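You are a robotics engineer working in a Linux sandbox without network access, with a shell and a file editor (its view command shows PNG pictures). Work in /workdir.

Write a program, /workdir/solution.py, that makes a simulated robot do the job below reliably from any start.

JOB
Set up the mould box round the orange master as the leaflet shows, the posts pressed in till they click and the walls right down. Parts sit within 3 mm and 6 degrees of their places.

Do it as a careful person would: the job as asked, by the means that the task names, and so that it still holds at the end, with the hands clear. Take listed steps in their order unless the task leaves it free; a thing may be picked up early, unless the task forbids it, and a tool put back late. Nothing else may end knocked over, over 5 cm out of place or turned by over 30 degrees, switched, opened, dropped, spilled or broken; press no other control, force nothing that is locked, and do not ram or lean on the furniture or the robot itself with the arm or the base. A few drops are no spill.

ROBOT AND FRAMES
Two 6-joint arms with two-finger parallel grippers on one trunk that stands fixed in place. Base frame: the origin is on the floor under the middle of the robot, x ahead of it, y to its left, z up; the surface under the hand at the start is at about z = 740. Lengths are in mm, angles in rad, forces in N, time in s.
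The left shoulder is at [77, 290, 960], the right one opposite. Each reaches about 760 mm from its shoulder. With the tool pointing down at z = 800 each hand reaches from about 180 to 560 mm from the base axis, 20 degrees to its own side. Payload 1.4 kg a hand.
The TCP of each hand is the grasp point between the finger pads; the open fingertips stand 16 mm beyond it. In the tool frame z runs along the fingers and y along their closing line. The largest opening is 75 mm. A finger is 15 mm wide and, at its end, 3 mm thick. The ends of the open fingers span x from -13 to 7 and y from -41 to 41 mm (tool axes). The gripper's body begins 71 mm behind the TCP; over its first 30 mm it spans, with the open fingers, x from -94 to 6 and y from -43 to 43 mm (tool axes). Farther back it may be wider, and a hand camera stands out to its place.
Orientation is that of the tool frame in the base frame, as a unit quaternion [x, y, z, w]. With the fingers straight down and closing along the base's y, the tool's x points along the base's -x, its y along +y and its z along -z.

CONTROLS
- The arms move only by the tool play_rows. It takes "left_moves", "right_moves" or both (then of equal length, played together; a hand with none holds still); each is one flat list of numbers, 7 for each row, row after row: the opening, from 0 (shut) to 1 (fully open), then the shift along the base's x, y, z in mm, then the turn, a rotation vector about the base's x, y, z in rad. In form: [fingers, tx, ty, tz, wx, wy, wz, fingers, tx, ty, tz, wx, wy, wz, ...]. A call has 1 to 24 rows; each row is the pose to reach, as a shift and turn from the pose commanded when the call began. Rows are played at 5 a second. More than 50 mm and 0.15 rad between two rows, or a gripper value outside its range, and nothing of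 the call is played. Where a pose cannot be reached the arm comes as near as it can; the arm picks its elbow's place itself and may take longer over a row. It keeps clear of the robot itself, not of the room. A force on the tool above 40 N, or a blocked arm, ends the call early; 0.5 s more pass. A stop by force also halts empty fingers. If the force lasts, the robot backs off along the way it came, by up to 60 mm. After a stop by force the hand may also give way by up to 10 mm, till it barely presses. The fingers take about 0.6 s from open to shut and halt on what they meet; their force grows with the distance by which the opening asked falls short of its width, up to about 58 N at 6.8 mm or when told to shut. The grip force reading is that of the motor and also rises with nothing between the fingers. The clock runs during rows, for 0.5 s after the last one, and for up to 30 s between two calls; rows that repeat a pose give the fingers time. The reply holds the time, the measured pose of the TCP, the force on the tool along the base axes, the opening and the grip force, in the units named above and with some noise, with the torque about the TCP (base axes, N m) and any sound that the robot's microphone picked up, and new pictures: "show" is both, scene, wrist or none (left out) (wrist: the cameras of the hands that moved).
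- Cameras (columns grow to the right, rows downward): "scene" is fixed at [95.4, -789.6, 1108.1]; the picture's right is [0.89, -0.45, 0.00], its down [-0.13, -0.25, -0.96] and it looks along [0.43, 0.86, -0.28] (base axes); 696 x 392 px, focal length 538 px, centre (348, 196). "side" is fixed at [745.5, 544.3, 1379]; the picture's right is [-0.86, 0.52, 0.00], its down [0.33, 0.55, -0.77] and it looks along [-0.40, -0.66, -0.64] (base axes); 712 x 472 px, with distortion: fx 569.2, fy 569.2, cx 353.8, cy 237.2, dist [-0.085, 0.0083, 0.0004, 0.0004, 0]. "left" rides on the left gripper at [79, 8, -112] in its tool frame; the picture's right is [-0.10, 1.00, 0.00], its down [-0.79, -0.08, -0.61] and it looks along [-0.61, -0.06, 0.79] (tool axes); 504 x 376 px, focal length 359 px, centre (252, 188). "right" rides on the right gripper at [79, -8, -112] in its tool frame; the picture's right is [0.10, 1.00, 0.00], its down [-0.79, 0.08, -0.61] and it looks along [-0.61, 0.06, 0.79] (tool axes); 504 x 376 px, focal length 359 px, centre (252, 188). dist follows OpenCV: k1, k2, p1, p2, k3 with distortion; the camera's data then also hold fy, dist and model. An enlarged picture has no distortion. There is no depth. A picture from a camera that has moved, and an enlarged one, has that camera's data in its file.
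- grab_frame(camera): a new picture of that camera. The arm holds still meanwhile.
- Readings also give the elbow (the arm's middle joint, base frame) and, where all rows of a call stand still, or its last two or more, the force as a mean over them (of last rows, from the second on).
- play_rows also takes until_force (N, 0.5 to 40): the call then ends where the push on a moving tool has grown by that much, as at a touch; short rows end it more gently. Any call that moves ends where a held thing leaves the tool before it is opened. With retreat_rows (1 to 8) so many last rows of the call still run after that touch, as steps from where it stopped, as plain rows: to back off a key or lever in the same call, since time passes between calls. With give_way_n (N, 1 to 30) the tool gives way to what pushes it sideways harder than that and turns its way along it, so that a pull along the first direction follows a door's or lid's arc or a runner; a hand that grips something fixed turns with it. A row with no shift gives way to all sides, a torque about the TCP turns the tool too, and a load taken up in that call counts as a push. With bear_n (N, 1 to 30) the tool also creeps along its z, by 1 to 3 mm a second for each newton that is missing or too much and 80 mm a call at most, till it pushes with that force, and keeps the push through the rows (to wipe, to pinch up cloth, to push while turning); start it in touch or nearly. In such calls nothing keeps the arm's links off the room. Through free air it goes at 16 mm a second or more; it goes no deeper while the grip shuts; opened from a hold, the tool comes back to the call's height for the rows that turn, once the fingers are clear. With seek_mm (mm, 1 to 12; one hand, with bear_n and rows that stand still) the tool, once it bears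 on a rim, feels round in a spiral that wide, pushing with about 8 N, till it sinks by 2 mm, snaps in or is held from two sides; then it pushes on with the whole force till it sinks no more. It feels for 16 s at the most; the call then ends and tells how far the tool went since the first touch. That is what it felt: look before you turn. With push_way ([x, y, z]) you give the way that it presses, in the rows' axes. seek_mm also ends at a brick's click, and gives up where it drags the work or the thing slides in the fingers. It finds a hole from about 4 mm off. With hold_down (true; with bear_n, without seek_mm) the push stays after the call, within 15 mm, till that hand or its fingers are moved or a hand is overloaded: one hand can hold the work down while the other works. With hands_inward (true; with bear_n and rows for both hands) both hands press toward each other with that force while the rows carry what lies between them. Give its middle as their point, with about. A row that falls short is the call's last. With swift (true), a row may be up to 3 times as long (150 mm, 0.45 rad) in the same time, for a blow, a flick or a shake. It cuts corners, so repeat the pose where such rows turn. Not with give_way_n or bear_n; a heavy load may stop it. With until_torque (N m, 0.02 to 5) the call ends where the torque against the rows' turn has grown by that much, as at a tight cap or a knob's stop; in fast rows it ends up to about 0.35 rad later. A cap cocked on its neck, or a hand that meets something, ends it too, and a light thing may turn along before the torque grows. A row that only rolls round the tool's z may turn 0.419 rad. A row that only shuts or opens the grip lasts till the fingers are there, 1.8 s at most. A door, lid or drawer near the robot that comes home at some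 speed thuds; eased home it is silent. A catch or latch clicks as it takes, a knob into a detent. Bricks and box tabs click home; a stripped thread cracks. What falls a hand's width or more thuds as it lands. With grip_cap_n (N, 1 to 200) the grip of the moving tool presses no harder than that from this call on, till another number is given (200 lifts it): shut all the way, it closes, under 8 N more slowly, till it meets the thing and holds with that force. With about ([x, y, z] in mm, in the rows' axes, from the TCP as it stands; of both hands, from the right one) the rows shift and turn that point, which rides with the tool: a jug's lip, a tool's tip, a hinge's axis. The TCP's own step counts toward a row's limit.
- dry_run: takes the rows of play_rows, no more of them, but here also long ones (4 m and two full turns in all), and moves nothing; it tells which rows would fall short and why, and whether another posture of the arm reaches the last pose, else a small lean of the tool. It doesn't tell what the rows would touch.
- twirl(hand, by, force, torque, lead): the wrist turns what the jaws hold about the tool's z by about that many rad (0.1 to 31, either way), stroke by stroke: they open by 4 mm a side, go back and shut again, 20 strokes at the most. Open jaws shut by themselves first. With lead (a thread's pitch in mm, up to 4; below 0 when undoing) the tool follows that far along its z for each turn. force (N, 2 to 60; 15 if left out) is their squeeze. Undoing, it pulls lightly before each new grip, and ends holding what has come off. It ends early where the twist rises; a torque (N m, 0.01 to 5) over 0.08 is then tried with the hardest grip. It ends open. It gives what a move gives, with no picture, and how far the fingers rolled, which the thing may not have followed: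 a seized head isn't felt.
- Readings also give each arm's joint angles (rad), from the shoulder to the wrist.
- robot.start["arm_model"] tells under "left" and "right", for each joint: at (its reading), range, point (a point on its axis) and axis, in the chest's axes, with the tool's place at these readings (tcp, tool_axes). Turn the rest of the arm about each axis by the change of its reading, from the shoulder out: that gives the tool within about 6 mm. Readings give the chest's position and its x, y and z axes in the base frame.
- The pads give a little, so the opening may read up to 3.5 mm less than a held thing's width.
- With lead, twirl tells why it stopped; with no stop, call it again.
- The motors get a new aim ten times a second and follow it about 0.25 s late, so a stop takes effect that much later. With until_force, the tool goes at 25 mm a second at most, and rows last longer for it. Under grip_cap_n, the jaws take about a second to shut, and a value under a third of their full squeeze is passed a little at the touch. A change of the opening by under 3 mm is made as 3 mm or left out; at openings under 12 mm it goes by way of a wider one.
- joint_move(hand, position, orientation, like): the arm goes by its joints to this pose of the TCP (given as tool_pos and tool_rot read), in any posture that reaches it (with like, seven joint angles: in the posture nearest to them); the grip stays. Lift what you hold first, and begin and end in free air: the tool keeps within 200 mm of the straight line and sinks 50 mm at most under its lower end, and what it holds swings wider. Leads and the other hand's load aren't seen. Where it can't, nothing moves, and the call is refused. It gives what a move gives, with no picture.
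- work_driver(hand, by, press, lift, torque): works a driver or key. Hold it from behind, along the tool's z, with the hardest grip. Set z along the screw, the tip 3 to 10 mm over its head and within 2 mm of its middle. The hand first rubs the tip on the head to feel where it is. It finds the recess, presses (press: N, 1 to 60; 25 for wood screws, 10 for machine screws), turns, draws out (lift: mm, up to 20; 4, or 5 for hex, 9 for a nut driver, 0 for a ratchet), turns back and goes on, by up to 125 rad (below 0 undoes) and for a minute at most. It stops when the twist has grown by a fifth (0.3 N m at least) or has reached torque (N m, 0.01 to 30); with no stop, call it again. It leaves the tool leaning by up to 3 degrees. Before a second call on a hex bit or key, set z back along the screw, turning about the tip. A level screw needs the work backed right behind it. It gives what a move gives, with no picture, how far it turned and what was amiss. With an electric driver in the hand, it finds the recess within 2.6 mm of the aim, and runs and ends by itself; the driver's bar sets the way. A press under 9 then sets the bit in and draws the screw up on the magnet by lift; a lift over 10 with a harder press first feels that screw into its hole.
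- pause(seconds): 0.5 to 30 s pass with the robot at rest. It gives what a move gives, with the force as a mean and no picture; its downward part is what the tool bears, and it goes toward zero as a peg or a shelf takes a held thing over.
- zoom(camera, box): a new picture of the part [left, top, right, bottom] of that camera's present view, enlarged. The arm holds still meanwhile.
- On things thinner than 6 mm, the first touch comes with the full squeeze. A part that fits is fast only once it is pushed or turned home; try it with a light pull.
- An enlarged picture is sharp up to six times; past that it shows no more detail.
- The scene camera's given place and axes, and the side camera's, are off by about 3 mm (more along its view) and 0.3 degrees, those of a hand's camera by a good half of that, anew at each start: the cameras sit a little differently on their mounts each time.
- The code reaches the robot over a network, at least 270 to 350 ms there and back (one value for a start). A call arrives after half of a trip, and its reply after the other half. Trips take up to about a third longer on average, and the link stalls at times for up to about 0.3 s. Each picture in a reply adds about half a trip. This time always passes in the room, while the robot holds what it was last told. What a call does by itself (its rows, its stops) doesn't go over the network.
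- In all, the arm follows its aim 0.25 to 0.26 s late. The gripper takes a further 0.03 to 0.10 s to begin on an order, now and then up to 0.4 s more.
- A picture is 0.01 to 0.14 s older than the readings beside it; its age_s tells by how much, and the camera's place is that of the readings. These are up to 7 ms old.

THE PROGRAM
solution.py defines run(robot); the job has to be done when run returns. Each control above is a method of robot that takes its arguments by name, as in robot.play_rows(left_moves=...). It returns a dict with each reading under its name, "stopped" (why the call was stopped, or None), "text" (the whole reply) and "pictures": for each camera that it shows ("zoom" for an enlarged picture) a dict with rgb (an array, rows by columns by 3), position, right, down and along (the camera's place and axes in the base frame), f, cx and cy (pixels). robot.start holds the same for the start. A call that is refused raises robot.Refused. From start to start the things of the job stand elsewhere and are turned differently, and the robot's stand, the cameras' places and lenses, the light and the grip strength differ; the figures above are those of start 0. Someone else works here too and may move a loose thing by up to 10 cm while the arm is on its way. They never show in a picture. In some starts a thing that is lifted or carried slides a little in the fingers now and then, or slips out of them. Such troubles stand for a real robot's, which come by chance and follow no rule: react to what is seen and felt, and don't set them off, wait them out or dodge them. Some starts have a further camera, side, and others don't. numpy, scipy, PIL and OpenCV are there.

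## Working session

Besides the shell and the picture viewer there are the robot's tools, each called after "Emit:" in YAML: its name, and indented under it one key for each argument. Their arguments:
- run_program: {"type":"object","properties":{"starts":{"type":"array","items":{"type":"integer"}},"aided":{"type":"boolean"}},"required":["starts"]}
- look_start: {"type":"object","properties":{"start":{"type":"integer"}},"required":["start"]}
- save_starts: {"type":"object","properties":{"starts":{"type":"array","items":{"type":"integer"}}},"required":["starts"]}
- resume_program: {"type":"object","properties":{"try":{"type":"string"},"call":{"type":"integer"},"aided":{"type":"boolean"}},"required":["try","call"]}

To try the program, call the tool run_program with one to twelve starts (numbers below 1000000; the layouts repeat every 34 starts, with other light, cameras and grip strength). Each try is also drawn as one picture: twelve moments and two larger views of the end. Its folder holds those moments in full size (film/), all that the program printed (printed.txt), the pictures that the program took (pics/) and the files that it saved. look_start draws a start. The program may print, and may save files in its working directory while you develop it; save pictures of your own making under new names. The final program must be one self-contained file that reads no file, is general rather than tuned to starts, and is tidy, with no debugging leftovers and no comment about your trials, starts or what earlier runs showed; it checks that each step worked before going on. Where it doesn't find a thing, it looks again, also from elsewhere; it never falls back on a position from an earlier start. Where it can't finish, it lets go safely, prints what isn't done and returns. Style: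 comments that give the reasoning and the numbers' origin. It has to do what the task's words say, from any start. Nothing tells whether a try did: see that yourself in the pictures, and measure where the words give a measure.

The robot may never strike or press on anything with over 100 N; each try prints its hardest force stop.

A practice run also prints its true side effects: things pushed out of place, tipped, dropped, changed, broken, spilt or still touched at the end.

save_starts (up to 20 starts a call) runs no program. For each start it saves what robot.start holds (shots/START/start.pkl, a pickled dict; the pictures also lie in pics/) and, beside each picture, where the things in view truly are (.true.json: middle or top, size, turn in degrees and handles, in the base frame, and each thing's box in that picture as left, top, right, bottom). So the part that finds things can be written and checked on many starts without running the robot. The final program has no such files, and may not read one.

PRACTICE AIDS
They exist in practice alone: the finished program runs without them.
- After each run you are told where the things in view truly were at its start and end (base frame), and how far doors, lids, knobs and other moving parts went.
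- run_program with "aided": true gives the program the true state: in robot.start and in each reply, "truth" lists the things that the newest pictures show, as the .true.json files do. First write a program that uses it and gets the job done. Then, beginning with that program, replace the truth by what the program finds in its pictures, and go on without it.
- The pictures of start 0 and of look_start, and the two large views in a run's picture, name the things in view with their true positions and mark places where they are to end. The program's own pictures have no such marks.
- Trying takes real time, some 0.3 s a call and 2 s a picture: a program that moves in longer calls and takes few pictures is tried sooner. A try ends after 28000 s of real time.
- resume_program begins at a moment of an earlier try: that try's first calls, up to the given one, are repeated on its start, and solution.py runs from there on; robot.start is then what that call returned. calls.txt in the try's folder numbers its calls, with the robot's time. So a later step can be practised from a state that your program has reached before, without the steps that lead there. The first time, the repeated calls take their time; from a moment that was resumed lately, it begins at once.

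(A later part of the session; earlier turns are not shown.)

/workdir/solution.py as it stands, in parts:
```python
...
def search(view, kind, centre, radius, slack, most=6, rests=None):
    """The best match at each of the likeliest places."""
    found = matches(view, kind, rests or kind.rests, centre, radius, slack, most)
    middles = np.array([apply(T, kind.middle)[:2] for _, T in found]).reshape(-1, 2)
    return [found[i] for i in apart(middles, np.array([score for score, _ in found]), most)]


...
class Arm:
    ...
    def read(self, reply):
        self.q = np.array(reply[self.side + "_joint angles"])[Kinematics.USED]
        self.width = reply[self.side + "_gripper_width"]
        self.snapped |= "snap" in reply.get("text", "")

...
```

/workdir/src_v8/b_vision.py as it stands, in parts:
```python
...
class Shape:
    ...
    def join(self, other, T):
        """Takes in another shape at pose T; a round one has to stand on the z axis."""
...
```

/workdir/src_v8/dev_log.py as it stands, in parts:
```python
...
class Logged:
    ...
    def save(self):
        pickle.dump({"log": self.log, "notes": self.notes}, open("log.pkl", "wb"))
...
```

```bash
cd /workdir && cat src/h_job.py
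```

```text
# ---------------------------------------------------------------- the job

MOVES, MISHAPS = 100, 20    # the job takes 11 to 17 moves when nothing goes wrong


def between_pads(change):
    """Of a change of pose in the tool's axes, the part that flat pads allow: a slide along them and a turn in their plane."""
    pad = np.array([0, 0, 8.0])
    R = rot(rotvec(change[:3, :3]) * [0, 1, 0])
    return pose(R, apply(change, pad) * [1, 0, 1] - R @ pad)


class Job(Scene):

    def __init__(self, robot):
        super().__init__(robot)
        # A refused call, or a fit that breaks down on a poor picture, is a mishap like any other.
        self.mishaps = Trouble, robot.Refused, ArithmeticError, LookupError, TypeError, ValueError, cv2.error

    # ------------------------------------------------------------ measuring

    def slides(self, arm, seen, aside):
        """The likeliest poses of a held part that has slid and turned between the pads; a camera may be off by `aside`."""
        turned = [arm.tool @ between_pads(pose(rot([0, a * DEG, 0]))) @ arm.in_hand for a in range(-40, 41, 4)]
        shifts = lattice(16 + aside, aside / 2, 20 + aside) @ arm.tool[:3, :3].T
        return [T for view, covers in seen for T in sweep(view, arm.held.kind.shape, turned, shifts, covers)]

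    def see_held(self, arm, views, loose=True):
        """Measures how the part sits between the fingers; while it is hidden, the last measure stands."""
        kind, axes = arm.held.kind, arm.tool[:3, :3]
        seen = [(view, self.covers(view, arm.held)) for view in views]
        seen = [(view, covers) for view, covers in seen if shown(view, kind.shape, arm.part, covers) > 0.2]
        if seen:
            T, support = best_fit(seen, kind.shape, arm.part, [], (2, 1, 2, 1, 2, 1), 3, axes)
            # Seen edge-on alone, a flat part would seem to have slid anywhere.
            telling = len(seen) > 1 or kind not in (WHITE, BLUE, BRIDGE)
            if loose and telling and (support < 0.55 or farthest(kind, arm.part, T) > 2.5):
                T, support = best_fit(seen, kind.shape, arm.part, self.slides(arm, seen, 0), (2, 1, 2, 1, 3, 1), 3, axes)
            self.robot.note("held", arm.side, kind.name, support, arm.in_hand, inv(arm.tool) @ T, arm.tool)  #DEV
            if support > 0.35:
                arm.in_hand = inv(arm.tool) @ T

    def measure(self, arm, thing, reach=4, loose=True):
        """Brings a part, held or just let go, and the plate up to date, as the working arm's readings have them.

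        A hand's camera judges distance badly, and sees a wall only edge-on; so the idle arm's camera watches from
        the side. Gives how well the pictures bear out the part (None if it is hidden).
        """
        views, T = [arm.picture()], arm.part if arm.held else thing.T
        if self.watcher:
            views.append(self.watcher.zoom(np.vstack([apply(self.plate.T, PLATE.corners), apply(T, thing.kind.corners)])))
        plates = [self.see_plate(view, r, thing) for view, r in zip(views, (reach, 7))]
        if all(seen is None for seen in plates):
            raise Moved("the plate isn't where it was")
        if plates[0] is not None:
            self.set_plate(plates[0])
        if plates[-1] is None:
            views = views[:1]
        elif len(views) > 1:
            views[1].move(self.plate.T @ inv(plates[1]))
        if arm.held:
            self.see_held(arm, views, loose)
        # Last, all is fitted together: the plate (doubt 0), the part (1), and the place of the second camera (2).
        T, shape, sights = arm.part if arm.held else thing.T, self.assembly(thing), []
        for i, view in enumerate(views):
            covers = self.covers(view, thing)
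            if shown(view, thing.kind.shape, T, covers) > 0.2:
                sights.append((view, thing.kind.shape, T, covers, [1, 2][:i + 1]))
        showing, from_side = len(sights), any(2 in indices for *_, indices in sights)
        rest = [other for other in self.built() if other is not thing]
        sights += [(view, shape, self.plate.T, self.covers(view, self.plate, *rest), [0, 2][:i + 1])
                   for i, view in enumerate(views) if plates[i] is not None]
        # The pads leave a held part little play across them. Only a view from the side tells a free part's height.
        if arm.held:
            own = doubt(apply(T, thing.kind.middle), (1.5, 0.7, 1.5, 1, 1.5, 1), arm.tool[:3, :3])
        else:
            own = doubt(apply(T, thing.kind.middle), (1, 1, 3 if from_side else 0.05, 1, 1, 1))
        doubts = [doubt(self.plate.middle, (3, 3, 2, 0.4, 0.4, 1)), own, doubt(self.plate.middle, (3, 3, 3, 0.3, 0.3, 0.3))]
        (plate, part, _), supports = fit_together(sights, doubts, 2.5 if arm.held else 4)
        self.set_plate(plate @ self.plate.T)
        if arm.held:
            arm.in_hand = inv(arm.tool) @ part @ T
        else:
            thing.T = part @ T
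        self.robot.note("joint", thing.kind.name, supports, showing, T, part @ T, self.plate.T, [(v.side, v.pose) for v in views], _, [(t.kind.name, t.place) for t in self.built() if t is not thing])  #DEV
        return supports[:showing].max() if showing else None

    def offset(self, arm, place, q=None):
        """How far the held part's tip and its axes are off a place on the plate (base axes; mm, rad)."""
        tip = pose(None, arm.held.kind.tip)
        return np.r_[gap(self.plate.T @ place @ tip, arm.true.forward(arm.q if q is None else q) @ arm.in_hand @ tip)]

    def tool_at(self, arm, place, height):
        """The tool pose that has the held part this high over a place on the plate."""
        return shifted(self.plate.T @ place, height * UP) @ inv(arm.in_hand)

    # ------------------------------------------------------------ taking a part

    def face(self, arm, tool, points, share):
        """Goes above a tool pose if that shows a share of the points; else to where the camera faces them."""
        above = arm.above(tool, self.height() - 15)
        if arm.sees(above[None], points)[0] >= share:
            self.travel(arm, above)
        elif not self.turn_to(arm, points.mean(0), 240, 0, 15):
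            raise Trouble("the %s arm's camera can't be brought there" % arm.side)

    def come_down(self, arm, goal):
        """Straight down onto a tool pose, by way of the travelling height if the hand isn't above it."""
        shift, turn = gap(arm.tool, goal)
        if np.hypot(*shift[:2]) > 15 or np.linalg.norm(turn) > 12 * DEG or not arm.aim_known:
            self.travel(arm, goal)
        else:
            over = shifted(goal, -min(shift[2] / 2, 0) * UP)
            arm.follow(np.vstack([arm.line(arm.tool, over), arm.line(over, goal)]), 15)

    def land(self, arm, goal):
        """The last stretch to a tool pose, with the fingertips to 2 mm: half the play that they have in a tight spot."""
        def errors(q):
            shift, turn = gap(arm.true.forward(q) @ pose(None, [0, 0, 12]), goal @ pose(None, [0, 0, 12]))
            return np.r_[shift / 2.0, turn / (2.5 * DEG)]
        arm.straight(goal, 12)
        if np.abs(errors(arm.q)).max() > 6:
            raise Trouble("the %s hand has met something" % arm.side)
        arm.settle(errors, 4)

    def spy(self, arm, thing):
        """Brings a part up to date before the hand comes down on it; someone may have moved it."""
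        if thing.place is not None:
            self.measure(arm, thing, 8)
            return
        if thing.astray:
            T, support = self.examine(arm, thing.kind, [thing.T], [thing])
            found = Thing(thing.kind, T) if support is None or support > 0.35 else None
        else:
            found = [Thing(thing.kind, T) for _, T in self.sighted(arm, arm.picture(), thing.kind, thing.middle, 22, [thing])]
            found = found[0] if found else self.confirm(arm, thing.kind, thing.T, [thing])
        if found is None:
            raise Moved("the %s isn't where it was" % thing.kind.name)
        thing.T = like_turn(thing.kind, found.T, thing.T)

    def close_on(self, move, sure=False):
        """From a little way off: looks once more, unless `sure` also whether the part is there, and grips it."""
        arm, thing, kind = move.arm, move.thing, move.thing.kind
        T, support = self.examine(arm, kind, [thing.T], [thing])
        self.robot.note("near", "%.2f" % (support or 0), gap(thing.T, T)[0])  #DEV
        if support is not None and (support < 0.35 and not sure or farthest(kind, thing.T, T) > 14):
            raise Trouble("the %s isn't under the hand" % kind.name)
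        tool = like_turn(kind, T if thing.astray else levelled(kind, T), thing.T) @ move.grip
        self.land(arm, tool)
        self.robot.note("landed", gap(arm.tool, tool))  #DEV
        if kind in (WHITE, BLUE) and move.width > 40 and not self.partner(arm).held:
            arm.sink([0, 0, 16], 6)         # a flat wall's edges are but 5 mm high: the fingertips go down till they touch
        arm.grip(0.0)
        self.robot.note("gripped", arm.width, gap(arm.tool, tool))  #DEV
        # The pads give, so the opening reads up to 3.5 mm less than the part's width.
        if not max(move.width - 4, 2) < arm.width < move.width + 2:
            raise Trouble("the %s wasn't gripped" % kind.name)
        arm.in_hand = between_pads(inv(arm.tool) @ tool) @ inv(move.settled)
        arm.held, arm.snapped, thing.place, thing.failures = thing, False, None, 0

    def grasp(self, move):
        """Goes to a part, makes sure that it still lies as planned, and grips it."""
        arm, thing = move.arm, move.thing
        arm.opening = 75.0
        self.face(arm, move.tool, apply(thing.T, thing.kind.corners), 0.9)
        arm.take_aim()
        self.spy(arm, thing)
        shift, turn = gap(move.tool, thing.T @ move.grip)
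        self.robot.note("take", arm.side, thing.kind.name, move.tool @ inv(move.grip), thing.T, move.grip, move.opening)  #DEV
        if np.linalg.norm(shift) > 12 or np.linalg.norm(turn) > 10 * DEG:
            raise Trouble("the %s lies otherwise than it did" % thing.kind.name)
        # The fingers come down along the faces that they are to grip.
        across = thing.T[:3, :3] @ move.across
        arm.opening = move.opening
        self.come_down(arm, shifted(thing.T @ move.grip, 30 * unit(UP - across * across[2])))
        self.close_on(move)

    def pass_on(self, giver, tool, move):
        """Holds the part out at a tool pose, and has the other hand take it."""
        taker, thing, kind = move.arm, giver.held, giver.held.kind
        self.robot.note("pass", giver.side, thing.kind.name, move.cost, tool, move.tool, move.settled)  #DEV
        self.travel(giver, tool)
        thing.T, thing.astray, support = giver.part, True, 0
        # In such postures the arms disagree by up to 10 mm, so the taker first sees for itself where the part is.
        self.post_watcher(giver, kind.shape, thing.T, giver.tool[None], thing.middle)
        if self.watcher:
            view = taker.picture()
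            seen = [(view, self.covers(view, thing))]
            slid = self.slides(giver, seen, 8)
            T, support = best_fit(seen, kind.shape, thing.T, slid, (3, 2, 3, 2, 3, 2), 6, giver.tool[:3, :3])
            self.robot.note("offered", kind.name, support, thing.T, T, view.pose)  #DEV
            self.park(taker)
            thing.T = like_turn(kind, T, thing.T) if support > 0.4 else thing.T
        if farthest(kind, giver.part, thing.T) > 14:
            giver.in_hand = between_pads(inv(giver.tool) @ thing.T @ inv(giver.in_hand)) @ giver.in_hand
            raise Trouble("the %s has slid in the fingers" % kind.name)
        taker.opening, self.parked = move.opening, None
        try:
            taker.travel(backed(thing.T @ move.grip), self.height())
            self.close_on(move, support > 0.4)
            giver.held = None
        finally:
            idle = giver if taker.held else taker
            self.working = self.partner(idle)
            idle.grip(min(max(idle.opening, idle.width + 12), 75))
            idle.straight(backed(idle.tool), 12)
            self.park(idle)

    # ------------------------------------------------------------ setting it down

    def turn_costs(self, arm, goal, on_plate):
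        """For each like turn of a goal for the held part: how awkward it is, and the opening to let go with."""
        kind = arm.held.kind
        rise, sight = (kind.entry + HOVER, landmarks(self.plate)) if on_plate else (LIFT, None)
        # The plan kept 0.03 rad off the limits; a millimetre of difference in the grip shouldn't undo it.
        return tool_costs(arm, goal @ kind.turns @ inv(arm.in_hand), round(arm.width), self.others(arm.held), rise, sight, -0.03)

    def best_turn(self, arm, goal, on_plate, begun=None):
        """The like turn of a goal for the held part that suits the arm best, and the opening to let go with."""
        kind, (costs, openings) = arm.held.kind, self.turn_costs(arm, goal, on_plate)
        if np.isinf(costs.min()):
            raise Trouble("the %s can't be set there as it is held" % kind.name)
        # A turn that has been begun with is kept as long as it can be.
        costs -= [100 * np.array_equal(turn, begun) for turn in kind.turns]
        return kind.turns[costs.argmin()], openings[costs.argmin()]

    def lower(self, arm, place, height, force):
        """Straight toward a height above the place, and on till the part bears down with this force."""
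        lean = arm.leaning(apply(arm.part, arm.held.kind.tip), force)
        arm.straight(self.tool_at(arm, place, height), 6, lean)
        self.robot.note("press", force, self.offset(arm, place), "")  #DEV

    def line_up(self, arm, place):
        """Hovers where sinking by the shoulder alone will take the part's tip into its lead-in."""
        kind = arm.held.kind
        # A third of what the lead-ins take in, or less.
        limits = np.array([0.8, 0.8, 4, 1.5 * DEG, 1.5 * DEG, (20 if kind.round else 1.5 if kind is POST else 0.8) * DEG])

        def errors(q):
            height = self.offset(arm, place, q)[2] - kind.entry
            at_entry = self.offset(arm, place, arm.sunk(q, apply(arm.in_hand, kind.tip), height))
            at_entry[2] = height - HOVER
            return at_entry / limits

        for attempt in range(6):
            if attempt in (0, 3) or np.abs(errors(arm.q)).max() > 6:
                q = arm.solve(self.tool_at(arm, place, kind.entry))[0][0]
                self.come_down(arm, arm.true.forward(arm.sunk(q, apply(arm.in_hand, kind.tip), -HOVER)))
            else:
                arm.settle(errors, 5)
            self.watch(arm, place)
            self.measure(arm, arm.held)
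            self.robot.note("hover", errors(arm.q))  #DEV
            if np.abs(errors(arm.q)).max() < 1.4:
                break

    def watch(self, arm, place):
        """Has the idle arm watch the held part go into a place, unless it already does."""
        if not self.watcher:
            kind = arm.held.kind
            T = shifted(self.plate.T @ place, kind.entry * UP)
            tools = np.array([self.tool_at(arm, place, height) for height in (kind.entry, 0)])
            self.post_watcher(arm, kind.shape, T, tools, (apply(T, kind.middle) + self.plate.middle) / 2)

    def enter(self, arm, place, aside):
        """Tries to bring the held part a little way into its place, aiming `aside` of it; tells whether it went in."""
        kind, aim = arm.held.kind, place @ pose(None, [*aside, 0])
        wall = kind in (WHITE, BLUE)
        if wall:
            # A wall has but 0.5 mm of play lengthwise. So the corner nearer the shoulder goes 7 mm ahead, in the middle
            # of its 5 mm deep slot, and is then drawn to the slot's back, which brings the other corner over its own.
            end = kind.corners[:, 0].max() * np.sign((self.plate.T @ place)[:3, 0] @ (arm.true.origin - self.plate.middle))
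            aim, drawn = (aim @ pose(rot([0, 3.5 / end, 0]), [x * np.sign(end), 0, 3.5]) for x in (-1.8, 2.5))
        self.line_up(arm, aim)
        arm.sink(apply(arm.in_hand, kind.tip), self.offset(arm, aim)[2] - kind.entry + (5 if wall else 7))
        self.robot.note("sunk0", self.offset(arm, aim))  #DEV
        if wall:
            self.lower(arm, drawn, kind.entry - 12, 0)
        self.lower(arm, place, max(kind.entry - (18 if wall else 10), 0), 2)
        self.measure(arm, arm.held)
        self.robot.note("sunk", self.offset(arm, place))  #DEV
        return self.offset(arm, place)[2] < kind.inside and np.linalg.norm(self.offset(arm, place)[3:5]) < 5 * DEG

    def seat(self, arm, place):
        """Takes an entered part right down; tells whether it is there."""
        if arm.held.kind is POST:
            # A post clicks at 12 to 20 N. If the robot ends the push first, it may still have clicked.
            with suppress(Stopped):
                for force in (12, 16, 20, 24, 28):
                    if not arm.snapped:
                        self.lower(arm, place, 0, force)
            return arm.snapped
        for force in (3, 6, 9):
            # Step by step, so that a part that sticks isn't leant on.
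            for height in np.arange(self.offset(arm, place)[2] - 20, 0, -20):
                self.lower(arm, place, height, 0)
                if self.offset(arm, place)[2] > height + 10:
                    return False
            self.lower(arm, place, 0, force)
            self.measure(arm, arm.held, loose=False)
            self.robot.note("pressed", self.offset(arm, place), arm.snapped)  #DEV
            if self.offset(arm, place)[2] < 1.5:
                return True
        return False

    def release(self, arm, opening):
        """Opens the fingers and lifts them clear of the part."""
        arm.relax()
        thing = arm.let_go()
        arm.grip(opening)
        arm.clear_of(apply(thing.T, thing.kind.corners)[:, 2].max() + 8)

    def lay_down(self, arm, goal):
        """Sets the held part down on the table: to 6 mm over it, then by the shoulder alone till it rests."""
        thing = arm.held
        turn, opening = self.best_turn(arm, goal, False)
        self.travel(arm, shifted(goal @ turn @ inv(arm.in_hand), 25 * UP))
        self.see_held(arm, [arm.picture()])
        self.land(arm, shifted(goal @ turn @ inv(arm.in_hand), 6 * UP))
        arm.sink(apply(arm.in_hand, thing.kind.middle), 10)
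        self.release(arm, opening)
        thing.T, thing.astray = levelled(thing.kind, thing.T), False

    def leave(self, arm, place, opening):
        """Lets go of a part that is built in, and looks whether it stays in its place and is right down."""
        thing, clicked = arm.held, arm.snapped and arm.held.kind is POST
        thing.place = place if clicked else shifted(place, max(self.offset(arm, place)[2], 0) * UP)
        thing.astray, thing.home = False, clicked
        self.release(arm, opening)
        arm.grip(75.0)
        thing.T = self.plate.T @ thing.place
        if not clicked:
            support = self.measure(arm, thing)
            self.robot.note("placed", thing.kind.name, support or 0, gap(self.plate.T @ place, like_turn(thing.kind, thing.T, self.plate.T @ place)))  #DEV
            if support is not None and support < 0.3 or not self.lodge(thing):
                thing.place, thing.astray = None, True
                raise Moved("the %s didn't stay in its place" % thing.kind.name)

    def build_in(self, arm, place):
        """Carries the held part to a place on the plate and builds it in."""
        kind = arm.held.kind
        turn, opening = self.best_turn(arm, self.plate.T @ place, True)
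        self.travel(arm, arm.above(self.tool_at(arm, place @ turn, kind.entry + HOVER + 10), self.height() - 10))
        arm.take_aim()
        self.watch(arm, place @ turn)
        self.measure(arm, arm.held, 8)
        # Where the pictures mislead, they do so alike each time: later tries aim a little aside.
        for aside in ((0, 0), (0, 0), (1.7, 0), (-1.7, 0), (0, 1.7), (0, -1.7)):
            turn, opening = self.best_turn(arm, self.plate.T @ place, True, turn)
            if self.enter(arm, place @ turn, aside):
                # A post that is held aslant would turn in the fingers before it clicks: it is left loose, to be taken anew.
                aslant = kind is POST and abs(arm.in_hand[2, 2]) < np.cos(39 * DEG)
                if aslant or self.seat(arm, place @ turn):
                    return self.leave(arm, place @ turn, opening)
            arm.rise(kind.entry + HOVER - self.offset(arm, place @ turn)[2], 8)
        arm.shunned.append(self.tool_at(arm, place @ turn, 0))
        arm.held.failures += 1
        raise Trouble("the %s didn't go in" % kind.name)

    # ------------------------------------------------------------ the steps

    def todo(self):
        """The kind of part that the leaflet's next step takes; None when all are done."""
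        return next((kind for kind in COUNTS if len(self.free_places(kind))), None)

    def plan(self, kind):
        """The next move for a part of this kind. One that sits loosely in its place, or has fallen, may be in the others' way."""
        if self.missing(kind):
            raise Missing("a %s is missing" % kind.name)
        parts = [thing for thing in self.of_kind(kind) if not thing.home]
        for thing in parts:
            if thing.place is None:
                thing.T = rested(thing, [slab for slab in self.things if slab.kind not in COUNTS])
        first = [thing for thing in parts if thing.place is not None] or [thing for thing in parts if thing.astray]
        for some in [first, parts] if 0 < len(first) < len(parts) else [parts]:
            move = next_move(self.arms, self.things, some, self.plate, self.free_places(kind), self.bare)
            if move:
                return move
        raise Moved("no way was found to move a %s" % kind.name)

    def make(self, move):
        """Takes a part and brings it to its place, or a stage nearer."""
        arm, thing, old_place = move.arm, move.thing, move.thing.place
        self.robot.note("move", thing.kind.name, move.arm.side, move.cost, move.settled, move.place)  #DEV
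        try:
            self.grasp(move)
        except Trouble as trouble:
            arm.shunned.append(move.tool)
            thing.failures += 1
            if thing.failures > 1:
                thing.place, thing.astray = None, True
                raise Moved(str(trouble))
            raise
        if old_place is not None and move.place is not None and np.allclose(old_place[:2, 3], move.place[:2, 3]):
            place = inv(self.plate.T) @ like_turn(thing.kind, self.plate.T @ move.place, arm.part)
            if thing.kind is not POST:
                self.watch(arm, place)
            self.measure(arm, thing, loose=False)
            if self.seat(arm, place):
                return self.leave(arm, place, move.opening)
        arm.rise(LIFT + thing.kind.entry * (old_place is not None), 8)
        if move.place is not None:
            self.build_in(arm, move.place)
        elif move.goal is not None:
            self.lay_down(arm, move.goal)

    def carry_on(self, arm):
        """Plans anew for a part that is still in the hand: to a free place, down onto the table, or into the other hand."""
        thing, kind, places = arm.held, arm.held.kind, self.free_places(arm.held.kind)
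        arm.clear_of(self.height())
        self.see_held(arm, [arm.picture()])
        costs = [self.turn_costs(arm, self.plate.T @ place, True)[0].min() for place in places]
        if min(costs) < AWKWARD and thing.failures < 2:
            return self.build_in(arm, places[np.argmin(costs)])
        if kind not in (WHITE, BLUE):
            for poses, onward in stopovers(self.arms, self.others(thing), kind, self.plate, places, self.bare):
                totals = onward + [self.turn_costs(arm, T, False)[0].min() for T in poses]
                if np.isfinite(totals.min()):
                    thing.failures = 0
                    return self.lay_down(arm, poses[totals.argmin()])
        offer = meeting(arm, self.partner(arm), self.things, self.plate, places)
        if offer and (thing.failures > 1 or offer[1].cost < min(costs) + 2):
            return self.pass_on(arm, *offer)
        self.build_in(arm, places[np.argmin(costs)])

    def recover(self, trouble):
        """Gets the hands clear after something went wrong, and looks again at what may have changed."""
        for arm in (self.working, self.partner(self.working)):
            if not arm.held and arm.lowest(arm.tool[None])[0] < self.height():
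                arm.grip(min(max(arm.opening, arm.width + 8), 75))
            arm.clear_of(self.height())
        if isinstance(trouble, Moved):
            self.find_plate()
            if not self.find_strays():
                self.find_all()

    def check(self):
        """Looks at the finished box from all round; a part that fits clearly better elsewhere, or nowhere, is sought anew."""
        sides = self.look_round([self.working, self.partner(self.working)], self.plate.middle + 30 * UP)
        for thing in self.built():
            seen = [(view, [cover for cover in covers if cover[1] is not thing.T]) for view, covers in sides]
            seen = [(view, covers) for view, covers in seen if shown(view, thing.kind.shape, thing.T, covers) > 0.2]
            if seen and thing.kind is not POST:
                _, there = fit(seen, thing.kind.shape, thing.T, (0.7, 0.7, 0.7, 0.5, 0.5, 0.5), 1.5)
                T, best = fit(seen, thing.kind.shape, thing.T, (2, 2, 3, 1, 1, 1), 5)
                self.robot.note("check", thing.kind.name, len(seen), there, best, gap(thing.T, T))  #DEV
                if max(there, best) < 0.25 or best > there + 0.15 and np.linalg.norm(gap(thing.T, T)[0]) > 3:
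                    thing.place, thing.home, thing.astray = None, False, True
        if self.todo():
            raise Moved("a %s is out of its place" % self.todo().name)

    def work(self):
        """Does the leaflet's steps; after a mishap it looks again and plans anew."""
        self.calibrate()
        self.find_all()
        trouble, mishaps = None, 0
        for _ in range(MOVES):
            try:
                if trouble:
                    self.recover(trouble)
                    trouble = None
                if self.working.held:
                    self.carry_on(self.working)
                elif self.todo():
                    self.make(self.plan(self.todo()))
                else:
                    return self.check()
            except self.mishaps as error:
                print("TROUBLE", type(error).__name__, str(error)[:70], len(self.robot.log))  #DEV
                if not isinstance(error, Trouble): traceback.print_exc(limit=-3, file=sys.stdout)  #DEV
                self.robot.note("trouble", str(error))  #DEV
                trouble = trouble if isinstance(trouble, Moved) else error
                mishaps += 7 if isinstance(error, Missing) else 1       # three searches of the whole table are enough
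                if mishaps > MISHAPS:
                    raise

    def put_away(self, arm):
        """Sets what the hand holds down on a bare spot of the table, turned as it is."""
        others, middle = self.others(arm.held), apply(arm.part, arm.held.kind.middle)
        lowest = min(apply(arm.part, arm.held.kind.corners)[:, 2].min(), apply(arm.tool, hand_points(75)[0])[:, 2].min())
        goals = [shifted(arm.tool, [*(spot - middle)[:2], TABLE + 3 - lowest])
                 for size in (60, 30) for spot in free_spots(others, size, self.bare)]
        goals = [goal for goal in goals if arm.solve(goal)[1][0] > 0.03 and clearance(goal[None], 75, others)[0] > -2]
        for goal in goals[:8]:
            with suppress(Stopped):
                self.travel(arm, goal)
                break
        self.release(arm, 75.0)

    def withdraw(self):
        """Takes both hands clear of everything, empty."""
        with suppress(*self.mishaps):
            self.recover(None)
        for arm in self.arms:
            with suppress(*self.mishaps):
                if arm.held:
                    self.put_away(arm)
        for arm in (self.working, self.partner(self.working)):
            with suppress(*self.mishaps):
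                self.park(arm)


def run(robot):
    job = Job(robot)
    try:
        job.work()
    except job.mishaps as trouble:
        print("Stopped: %s." % trouble)
    job.withdraw()
    done = [thing.kind for thing in job.built() if thing.home]
    left = ["%d x %s" % (count - done.count(kind), kind.name) for kind, count in COUNTS.items() if done.count(kind) < count]
    print("Not built in: %s." % ", ".join(left) if left else "The mould box is set up.")
```

```bash
cd /workdir && python3 - <<'E'
import re
for s in range(170,182):
    L=[l.split() for l in open(f'runs/025_start{s}/calls.txt')]
    seq=''.join({'play_rows':'p','joint_move':'J','grab_frame':'g','zoom':'z'}.get(l[3],'?') for l in L)
    extra=set(' '.join(l[4:]) for l in L if len(l)>4)
    print(s,len(seq),extra)
    if s in (177,171):
        for i in range(0,len(seq),100): print('  ',i+1,L[i][1],seq[i:i+100])
E
```

```text
170 694 set()
171 813 set()
   1 1.8 pJppJpgpgpgpgpgpgppgpgppgpgpgpgpgppgpgppgzzzzzzzzzpgzzpgzpgzpgpgpgzzzzzzzpgzzpgzpgzzzzzzzzzzzzpgzpgz
   101 174.6 zpgpgzpgzzpgzzzzzzzzpgpgzppgzzzzzzzzpgzzpgpJpgzpgzzzzzzzzzzzzpgzpgzzpgzzzzzzzzzzzpgzzzzzzzzzzzzpgzpg
   201 298.1 zzzzzzzzzzpgzzzzzzppgzppgpgppgpgpgzzppgppgppJgzpzppppppJpgzpgzppgzppppppppJgzzzpzppppppJpgzpgzpppppg
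   301 474.5 zppgzppppgzppJgpzppppJpgzpgzpppgzppgzppppppppJgzzpzpppppgpppppppJgzzzpzpppppJpgzpgzpppppgzppgzppppgz
   401 655.3 pppJgpzppppJpgzpgzpgzppgzpppppppppJgzzpzpppppgpppppppJgzpzppppppJpgzpgzpgzppgzppppgzpppJgpzppgpppppp
   501 849.8 ppJgzpzppppJgpgpgppppgpgpgpgpgpJzpzpppppJppgzpgzppgzppgzpgzppppgzppJgzzzpzppppJppgzpgzpppgzppgzppppg
   601 1030.7 zpppJgzzpzppppJppgzpgzpppgzppgzppppgzpppJgzpzppppJpgzpgzpppgzpppgzppgzppppgzppJgzpzppppJpgzpgzpppgzp
   701 1225.4 pgzppppgzppJgzzpzpppppJppgzpgzpgzppgzppgzppgzppgzpgzppppgzpppJgzpzppppJppgzpgzppgzpgzppppgzpppgpgpgp
   801 1403.9 pppgpgpgppppp
172 655 set()
173 763 set()
174 762 set()
175 661 set()
176 683 set()
177 1063 set()
   1 1.8 pJppJpgpgpgpgpgpgppgpgppgpgpgpgpgppgpgppgzzzzzzzzzpgzzpgzpgzzzzzzzzzzzzzpgzpgzpgzzpgzzpgzzpgzzpgpgpg
   101 180.3 zzzzzzzzzzzzzzzpgzpgzpgzzpgzzpgzzpgzzzzzzzzzzzpgzzzpgzzzpgzzzpgzpgzzzzpgpgzpgzpgzzzzzzzzzpgzzpgzpgzz
   201 317.4 pgzzpgzzzpgzzpgzzpgzzzpgzppgzzzzzzzpgzzpgzzpgzpgzzzzzzzzzpgzpgzzzzzzzzzzzzzzzpgzzzzzzzzzpgzzzzpgzzzz
   301 434.4 zzzpgzzpgzppgzpgzppJgzpzppppJpgzpgzppgzppppppppJgzzzzpzpppppJpgzpgzpppgzppgzppppgzpppJgpzppgpppppppp
   401 615.5 JgzzzpzppppppJpgzpgzpgzppgzppppgzppJgpzpppgppppppppJgpgpgppppgpgzzzzzzpgzzzzzzzzzzzzpgzzpgzpgzzpgzzp
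   501 772.8 gzzpgzzpgzzzpgzzpgzzzzzzzzzzzzpgzzpgzzpgzzzzzzzpgzpgpgzpgzzpgzpgpgzpgzpgzpgzpgpgpgpgzzzzzzzzzpgzpgzz
   601 926.1 pgzzpgpgpgzzpgzzpgzzzzzzzpgzppgzzzzzzzpgzzpgzpgzzpgzzzzzzzzpgzpgzzzzzzzzzzzzzzpgzzzzzzzzzzpgzzzzzpgz
   701 1044.5 zzzzzzpgzzpgzppgzpgzpJgzzpzpppppppgppppppppJgzzpzppppppJpgzpgzppgzppppgzppJgpzppgppppppppJgzpzpppppJ
   801 1235.1 pgzpgzppgzppgzpgzppppgzppJgzzzpzppppppJpgzpgzpppgzppgzppppgzppJgzzzpzppppJpgzpgzppppgzpppgzppgzppppg
   901 1408.9 zpppJgzpzppppJpgzpgzpppgzppgzppppgzpJppJgzpzppppJpgzpgzpgzpppgzppgzppppgzpppJgzzpzppppJpgzpgzpppgzpp
   1001 1599.0 gzpgzppppgzppJgzpzppppJpgzpgzppgzpgzppppgzppgpgpgppppgpgpgppppp
178 717 set()
179 719 set()
180 716 set()
181 723 set()
```

```bash
cd /workdir && python3 - <<'E'
import glob,os,re
from PIL import Image, ImageDraw
def mont(run,lo,hi,out,n=12):
    fs=sorted([f for f in glob.glob(run+'/pics/*.png') if lo<=int(os.path.basename(f).split('_')[0])<=hi and 'zoom' not in f],key=lambda f:int(os.path.basename(f).split('_')[0]))[:n]
    W,H=378,282
    im=Image.new('RGB',(W*4,H*((len(fs)+3)//4)))
    for i,f in enumerate(fs):
        p=Image.open(f).convert('RGB').resize((W,H)); ImageDraw.Draw(p).text((4,4),os.path.basename(f),fill=(255,0,0)); im.paste(p,(W*(i%4),H*(i//4)))
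    im.save(out)
mont('runs/025_start177',428,470,'/tmp/m177.png')
mont('runs/025_start171',500,535,'/tmp/m171.png')
E
sed -n '436,468p' runs/025_start177/calls.txt | tr '\n' ';'
```

```text
436 679.6 s joint_move;437 679.9 s grab_frame;438 682.1 s play_rows;439 682.4 s zoom;440 685.0 s play_rows;441 686.4 s play_rows;442 687.7 s play_rows;443 688.0 s grab_frame;444 690.1 s play_rows;445 692.0 s play_rows;446 693.6 s play_rows;447 694.8 s play_rows;448 697.2 s play_rows;449 698.4 s play_rows;450 705.5 s play_rows;451 710.3 s play_rows;452 711.3 s joint_move;453 711.7 s grab_frame;454 715.2 s play_rows;455 715.5 s grab_frame;456 719.6 s play_rows;457 720.0 s grab_frame;458 721.2 s play_rows;459 723.0 s play_rows;460 724.8 s play_rows;461 728.0 s play_rows;462 728.4 s grab_frame;463 731.0 s play_rows;464 731.3 s grab_frame;465 733.0 s zoom;466 733.5 s zoom;467 734.6 s zoom;468 735.2 s zoom;
```

View /tmp/m177.png

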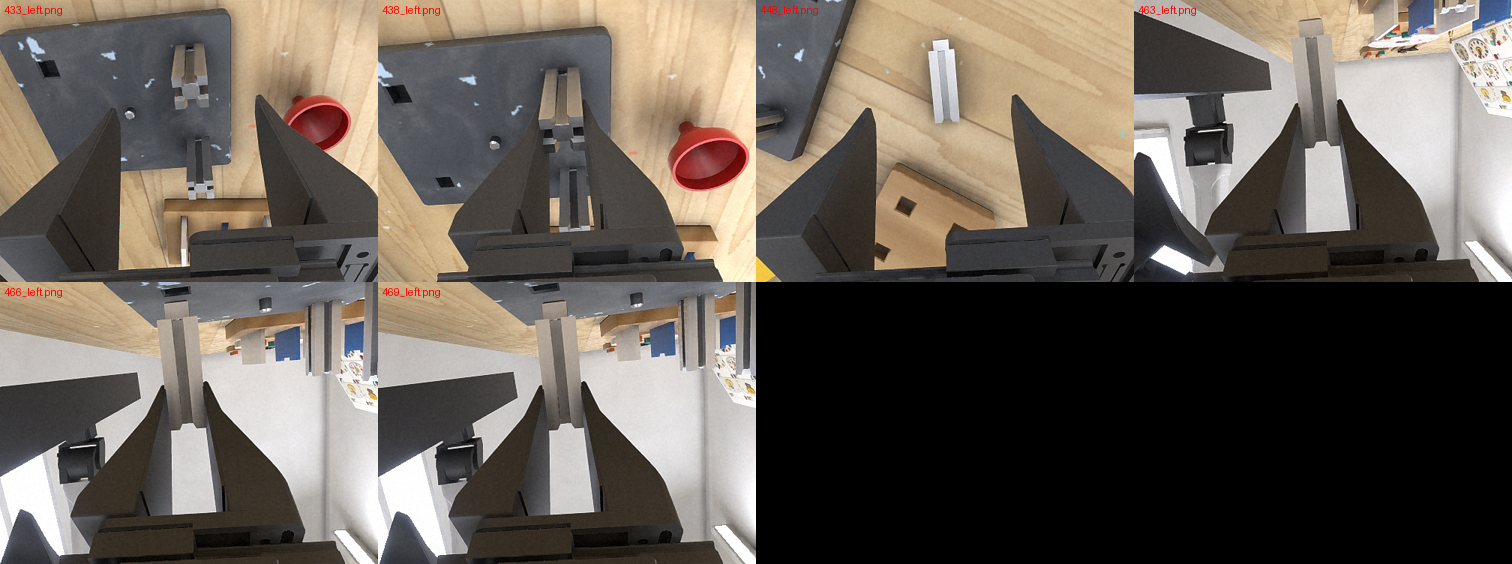

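View /tmp/m171.png

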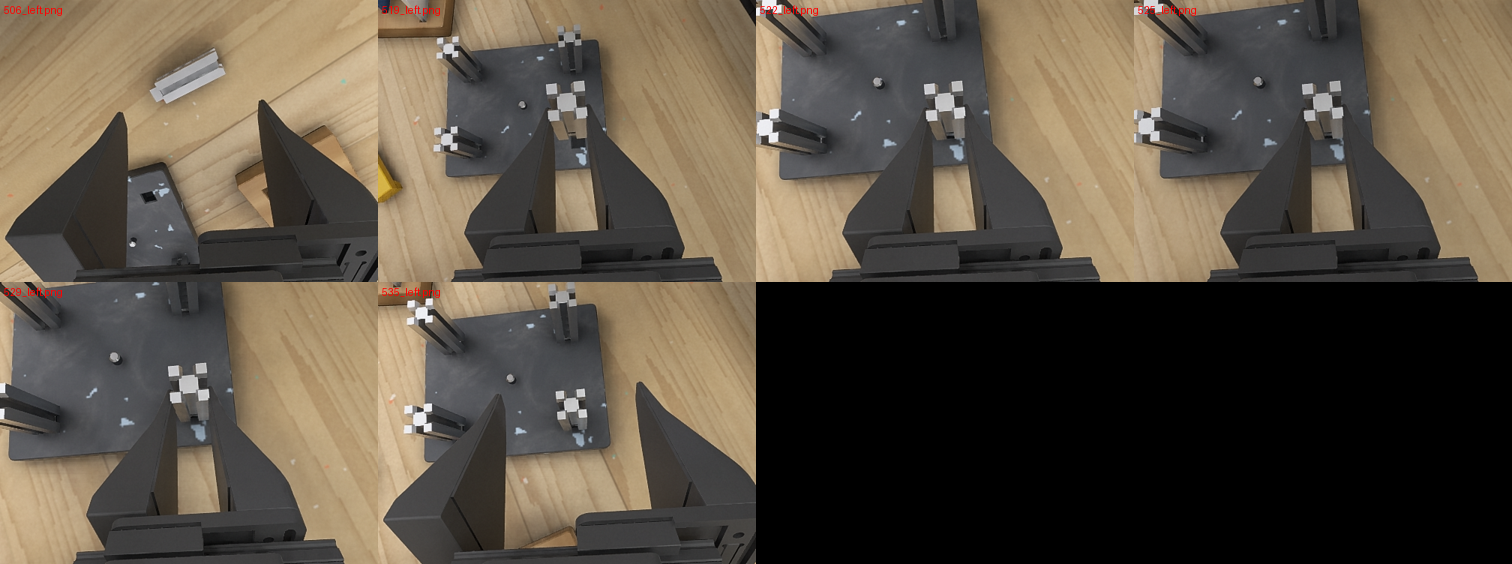

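```bash
cd /workdir && cat > /tmp/mm.py <<'E'
import glob,os,re,sys
from PIL import Image, ImageDraw
def mont(run,lo,hi,out,n=12,zoom=False):
    L=[l.split() for l in open(run+'/calls.txt')]
    calls=[(int(l[0]),l[3]) for l in L if l[3] in('grab_frame','zoom')]
    fs=sorted([f for f in glob.glob(run+'/pics/*.png') if not os.path.basename(f).startswith('000_')],key=lambda f:int(os.path.basename(f).split('_')[0]))
    assert len(calls)==len(fs),(len(calls),len(fs))
    sel=[(c,f) for (c,k),f in zip(calls,fs) if lo<=c<=hi and (zoom or k=='grab_frame')][:n]
    W,H=378,282
    im=Image.new('RGB',(W*4,H*((len(sel)+3)//4)))
    for i,(c,f) in enumerate(sel):
        p=Image.open(f).convert('RGB').resize((W,H)); ImageDraw.Draw(p).text((4,4),'call %d %s'%(c,os.path.basename(f)),fill=(255,0,0)); im.paste(p,(W*(i%4),H*(i//4)))
    im.save(out)
if __name__=='__main__':
    mont(sys.argv[1],int(sys.argv[2]),int(sys.argv[3]),sys.argv[4],int(sys.argv[5]) if len(sys.argv)>5 else 12,len(sys.argv)>6)
E
python3 /tmp/mm.py runs/025_start177 430 470 /tmp/m177.png 8; python3 /tmp/mm.py runs/025_start171 500 535 /tmp/m171.png 12
```

```text
(no output)
```

View /tmp/m177.png

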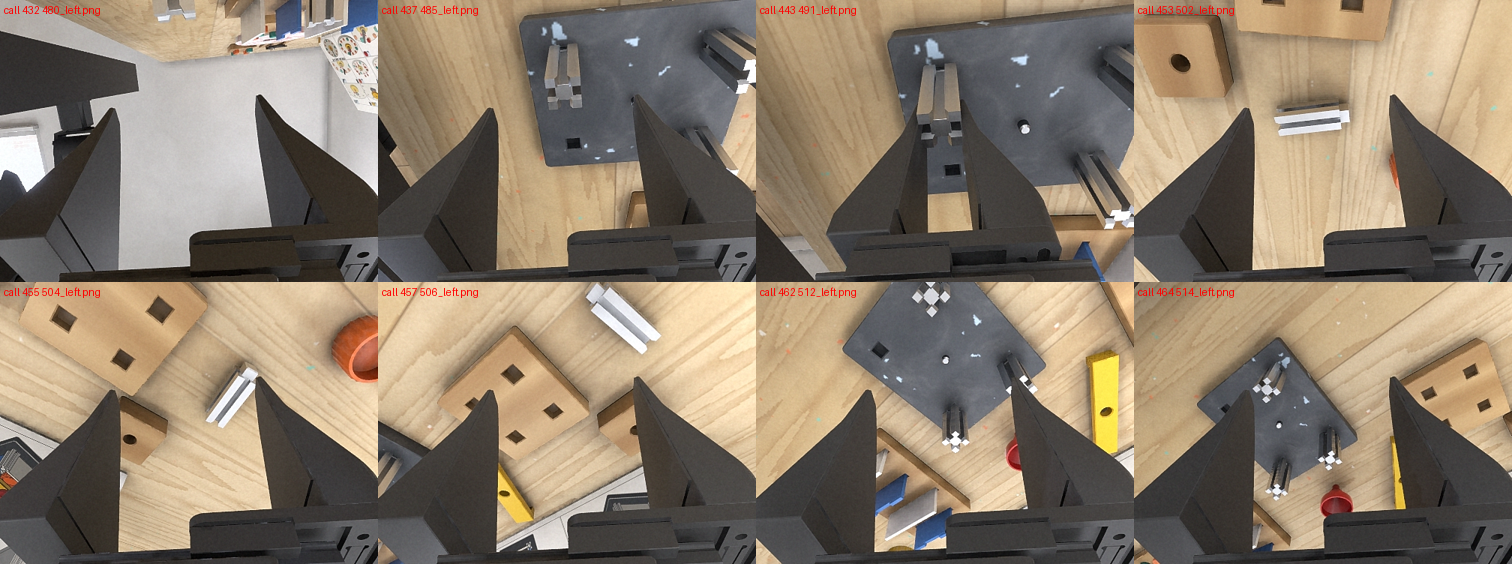

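View /tmp/m171.png

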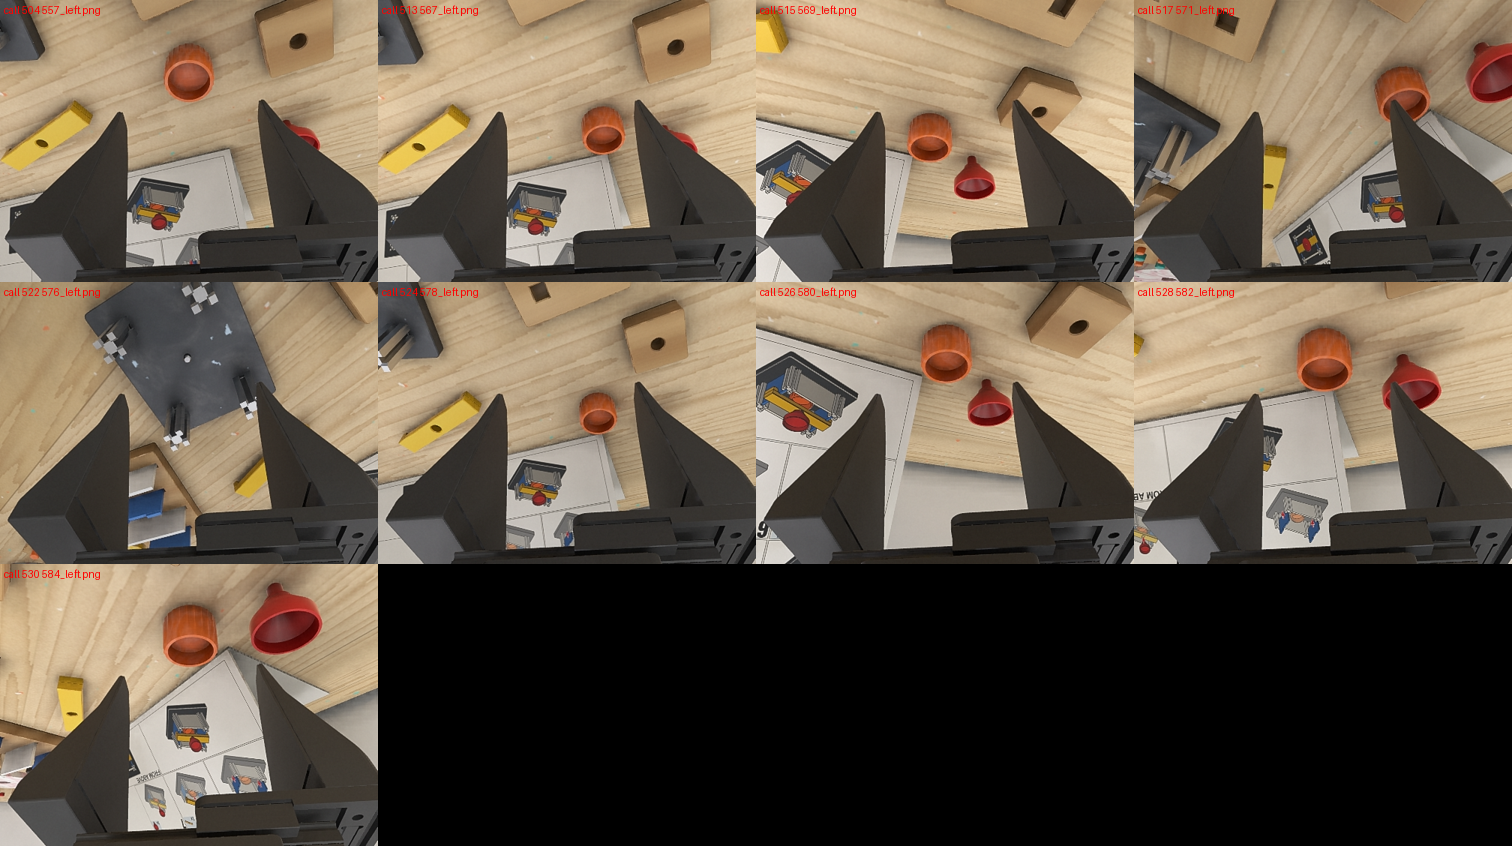

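```bash
cd /workdir && sed -n '502,514p' runs/025_start171/calls.txt | tr '\n' ';'; python3 /tmp/mm.py runs/025_start171 503 513 /tmp/m171.png 8 z; python3 - <<'E'
from PIL import Image
import glob
fs=sorted(glob.glob('/workdir/runs/025_start177/film/*.png'))
ims=[Image.open(f).convert('RGB') for f in fs]
print(ims[0].size)
w,h=ims[0].size
out=Image.new('RGB',(1500,600))
for i,k in enumerate((0,4,5,6,7,8)):
    out.paste(ims[k].crop((int(w*.15),int(h*.55),int(w*.62),int(h*1.0))).resize((500,300)),(500*(i%3),300*(i//3)))
out.save('/tmp/f177.png')
E
```

```text
502 854.8 s play_rows;503 855.8 s joint_move;504 856.1 s grab_frame;505 856.7 s zoom;506 860.0 s play_rows;507 860.3 s zoom;508 861.7 s play_rows;509 864.8 s play_rows;510 866.6 s play_rows;511 870.0 s play_rows;512 871.0 s joint_move;513 871.4 s grab_frame;514 874.6 s play_rows;(640, 400)
```

View /tmp/m171.png

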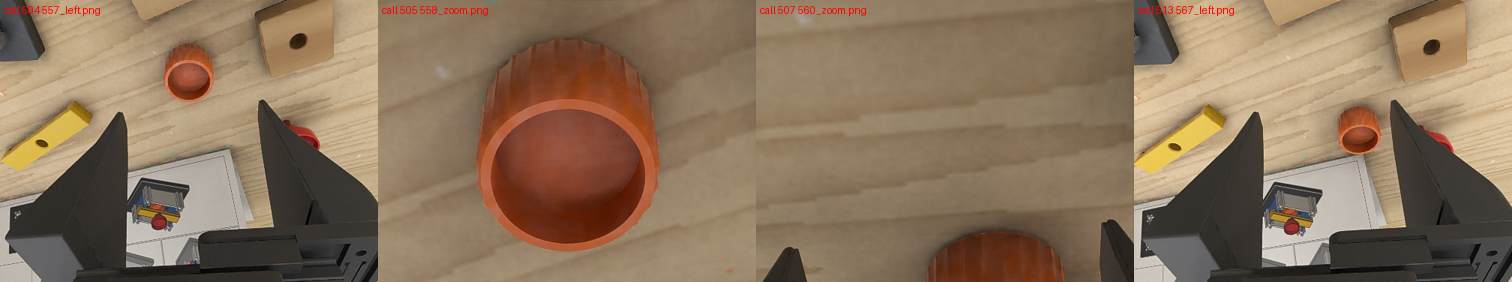

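View /tmp/f177.png

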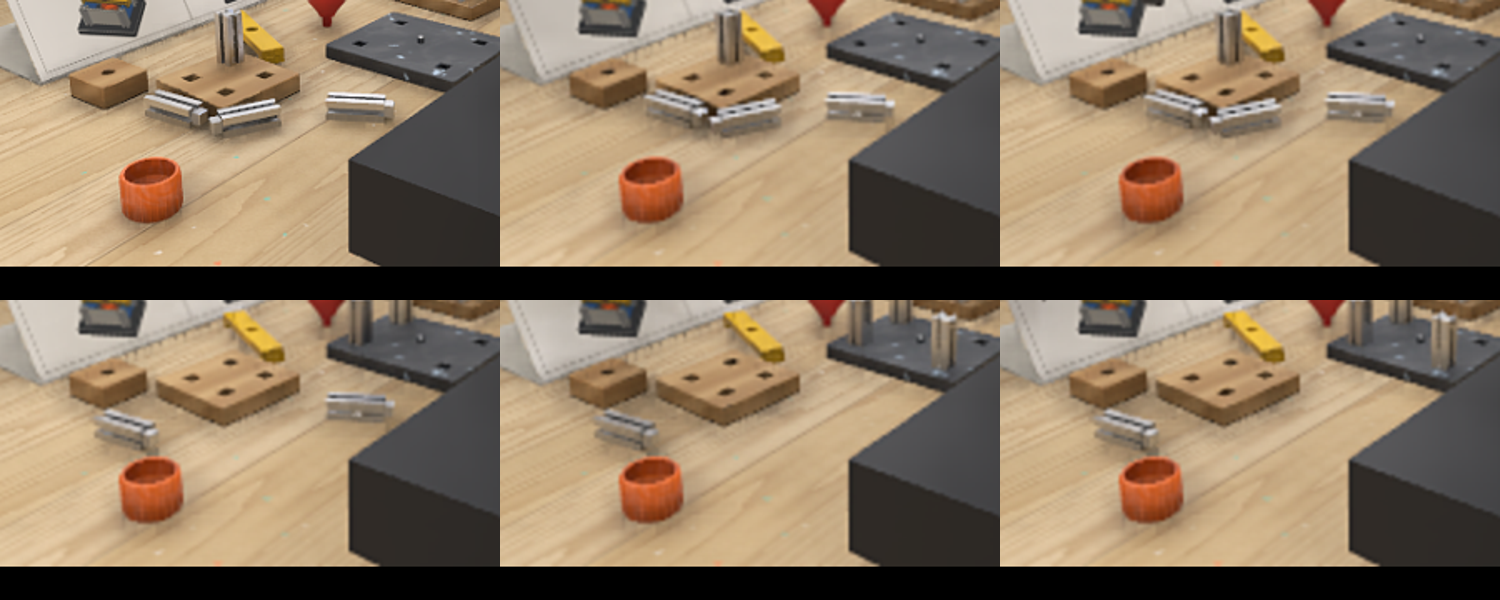

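```bash
cd /workdir && cmp solution.py /tmp/final_v8.py && cat > /tmp/seq.py <<'E'
import re,sys,glob
for run in sorted(glob.glob('runs/%s_start*'%sys.argv[1])):
    L=[l.split() for l in open(run+'/calls.txt')]
    seq=''.join({'play_rows':'p','joint_move':'J','grab_frame':'g','zoom':'z'}.get(l[3],'?') for l in L)
    first=re.search(r'Jgz*p+zp{3,}J',seq).start()
    hits=[m.start()+1 for m in re.finditer(r'(?:gpg)(?:pg|ppppg)+',seq) if first<m.start()<len(seq)-40]
    print(run,len(seq),'first pick',first,'searches at',hits,open(run+'/printed.txt').read().strip())
E
python3 /tmp/seq.py 025
```

```text
runs/025_start170 694 first pick 244 searches at [] The mould box is set up.
runs/025_start171 813 first pick 244 searches at [513] The mould box is set up.
runs/025_start172 655 first pick 208 searches at [] The mould box is set up.
runs/025_start173 763 first pick 235 searches at [324] The mould box is set up.
runs/025_start174 762 first pick 227 searches at [408] The mould box is set up.
runs/025_start175 661 first pick 232 searches at [] The mould box is set up.
runs/025_start176 683 first pick 242 searches at [] The mould box is set up.
runs/025_start177 1063 first pick 319 searches at [453, 578, 606] The mould box is set up.
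runs/025_start178 717 first pick 219 searches at [539] The mould box is set up.
runs/025_start179 719 first pick 249 searches at [] The mould box is set up.
runs/025_start180 716 first pick 237 searches at [] The mould box is set up.
runs/025_start181 723 first pick 195 searches at [359] The mould box is set up.
```

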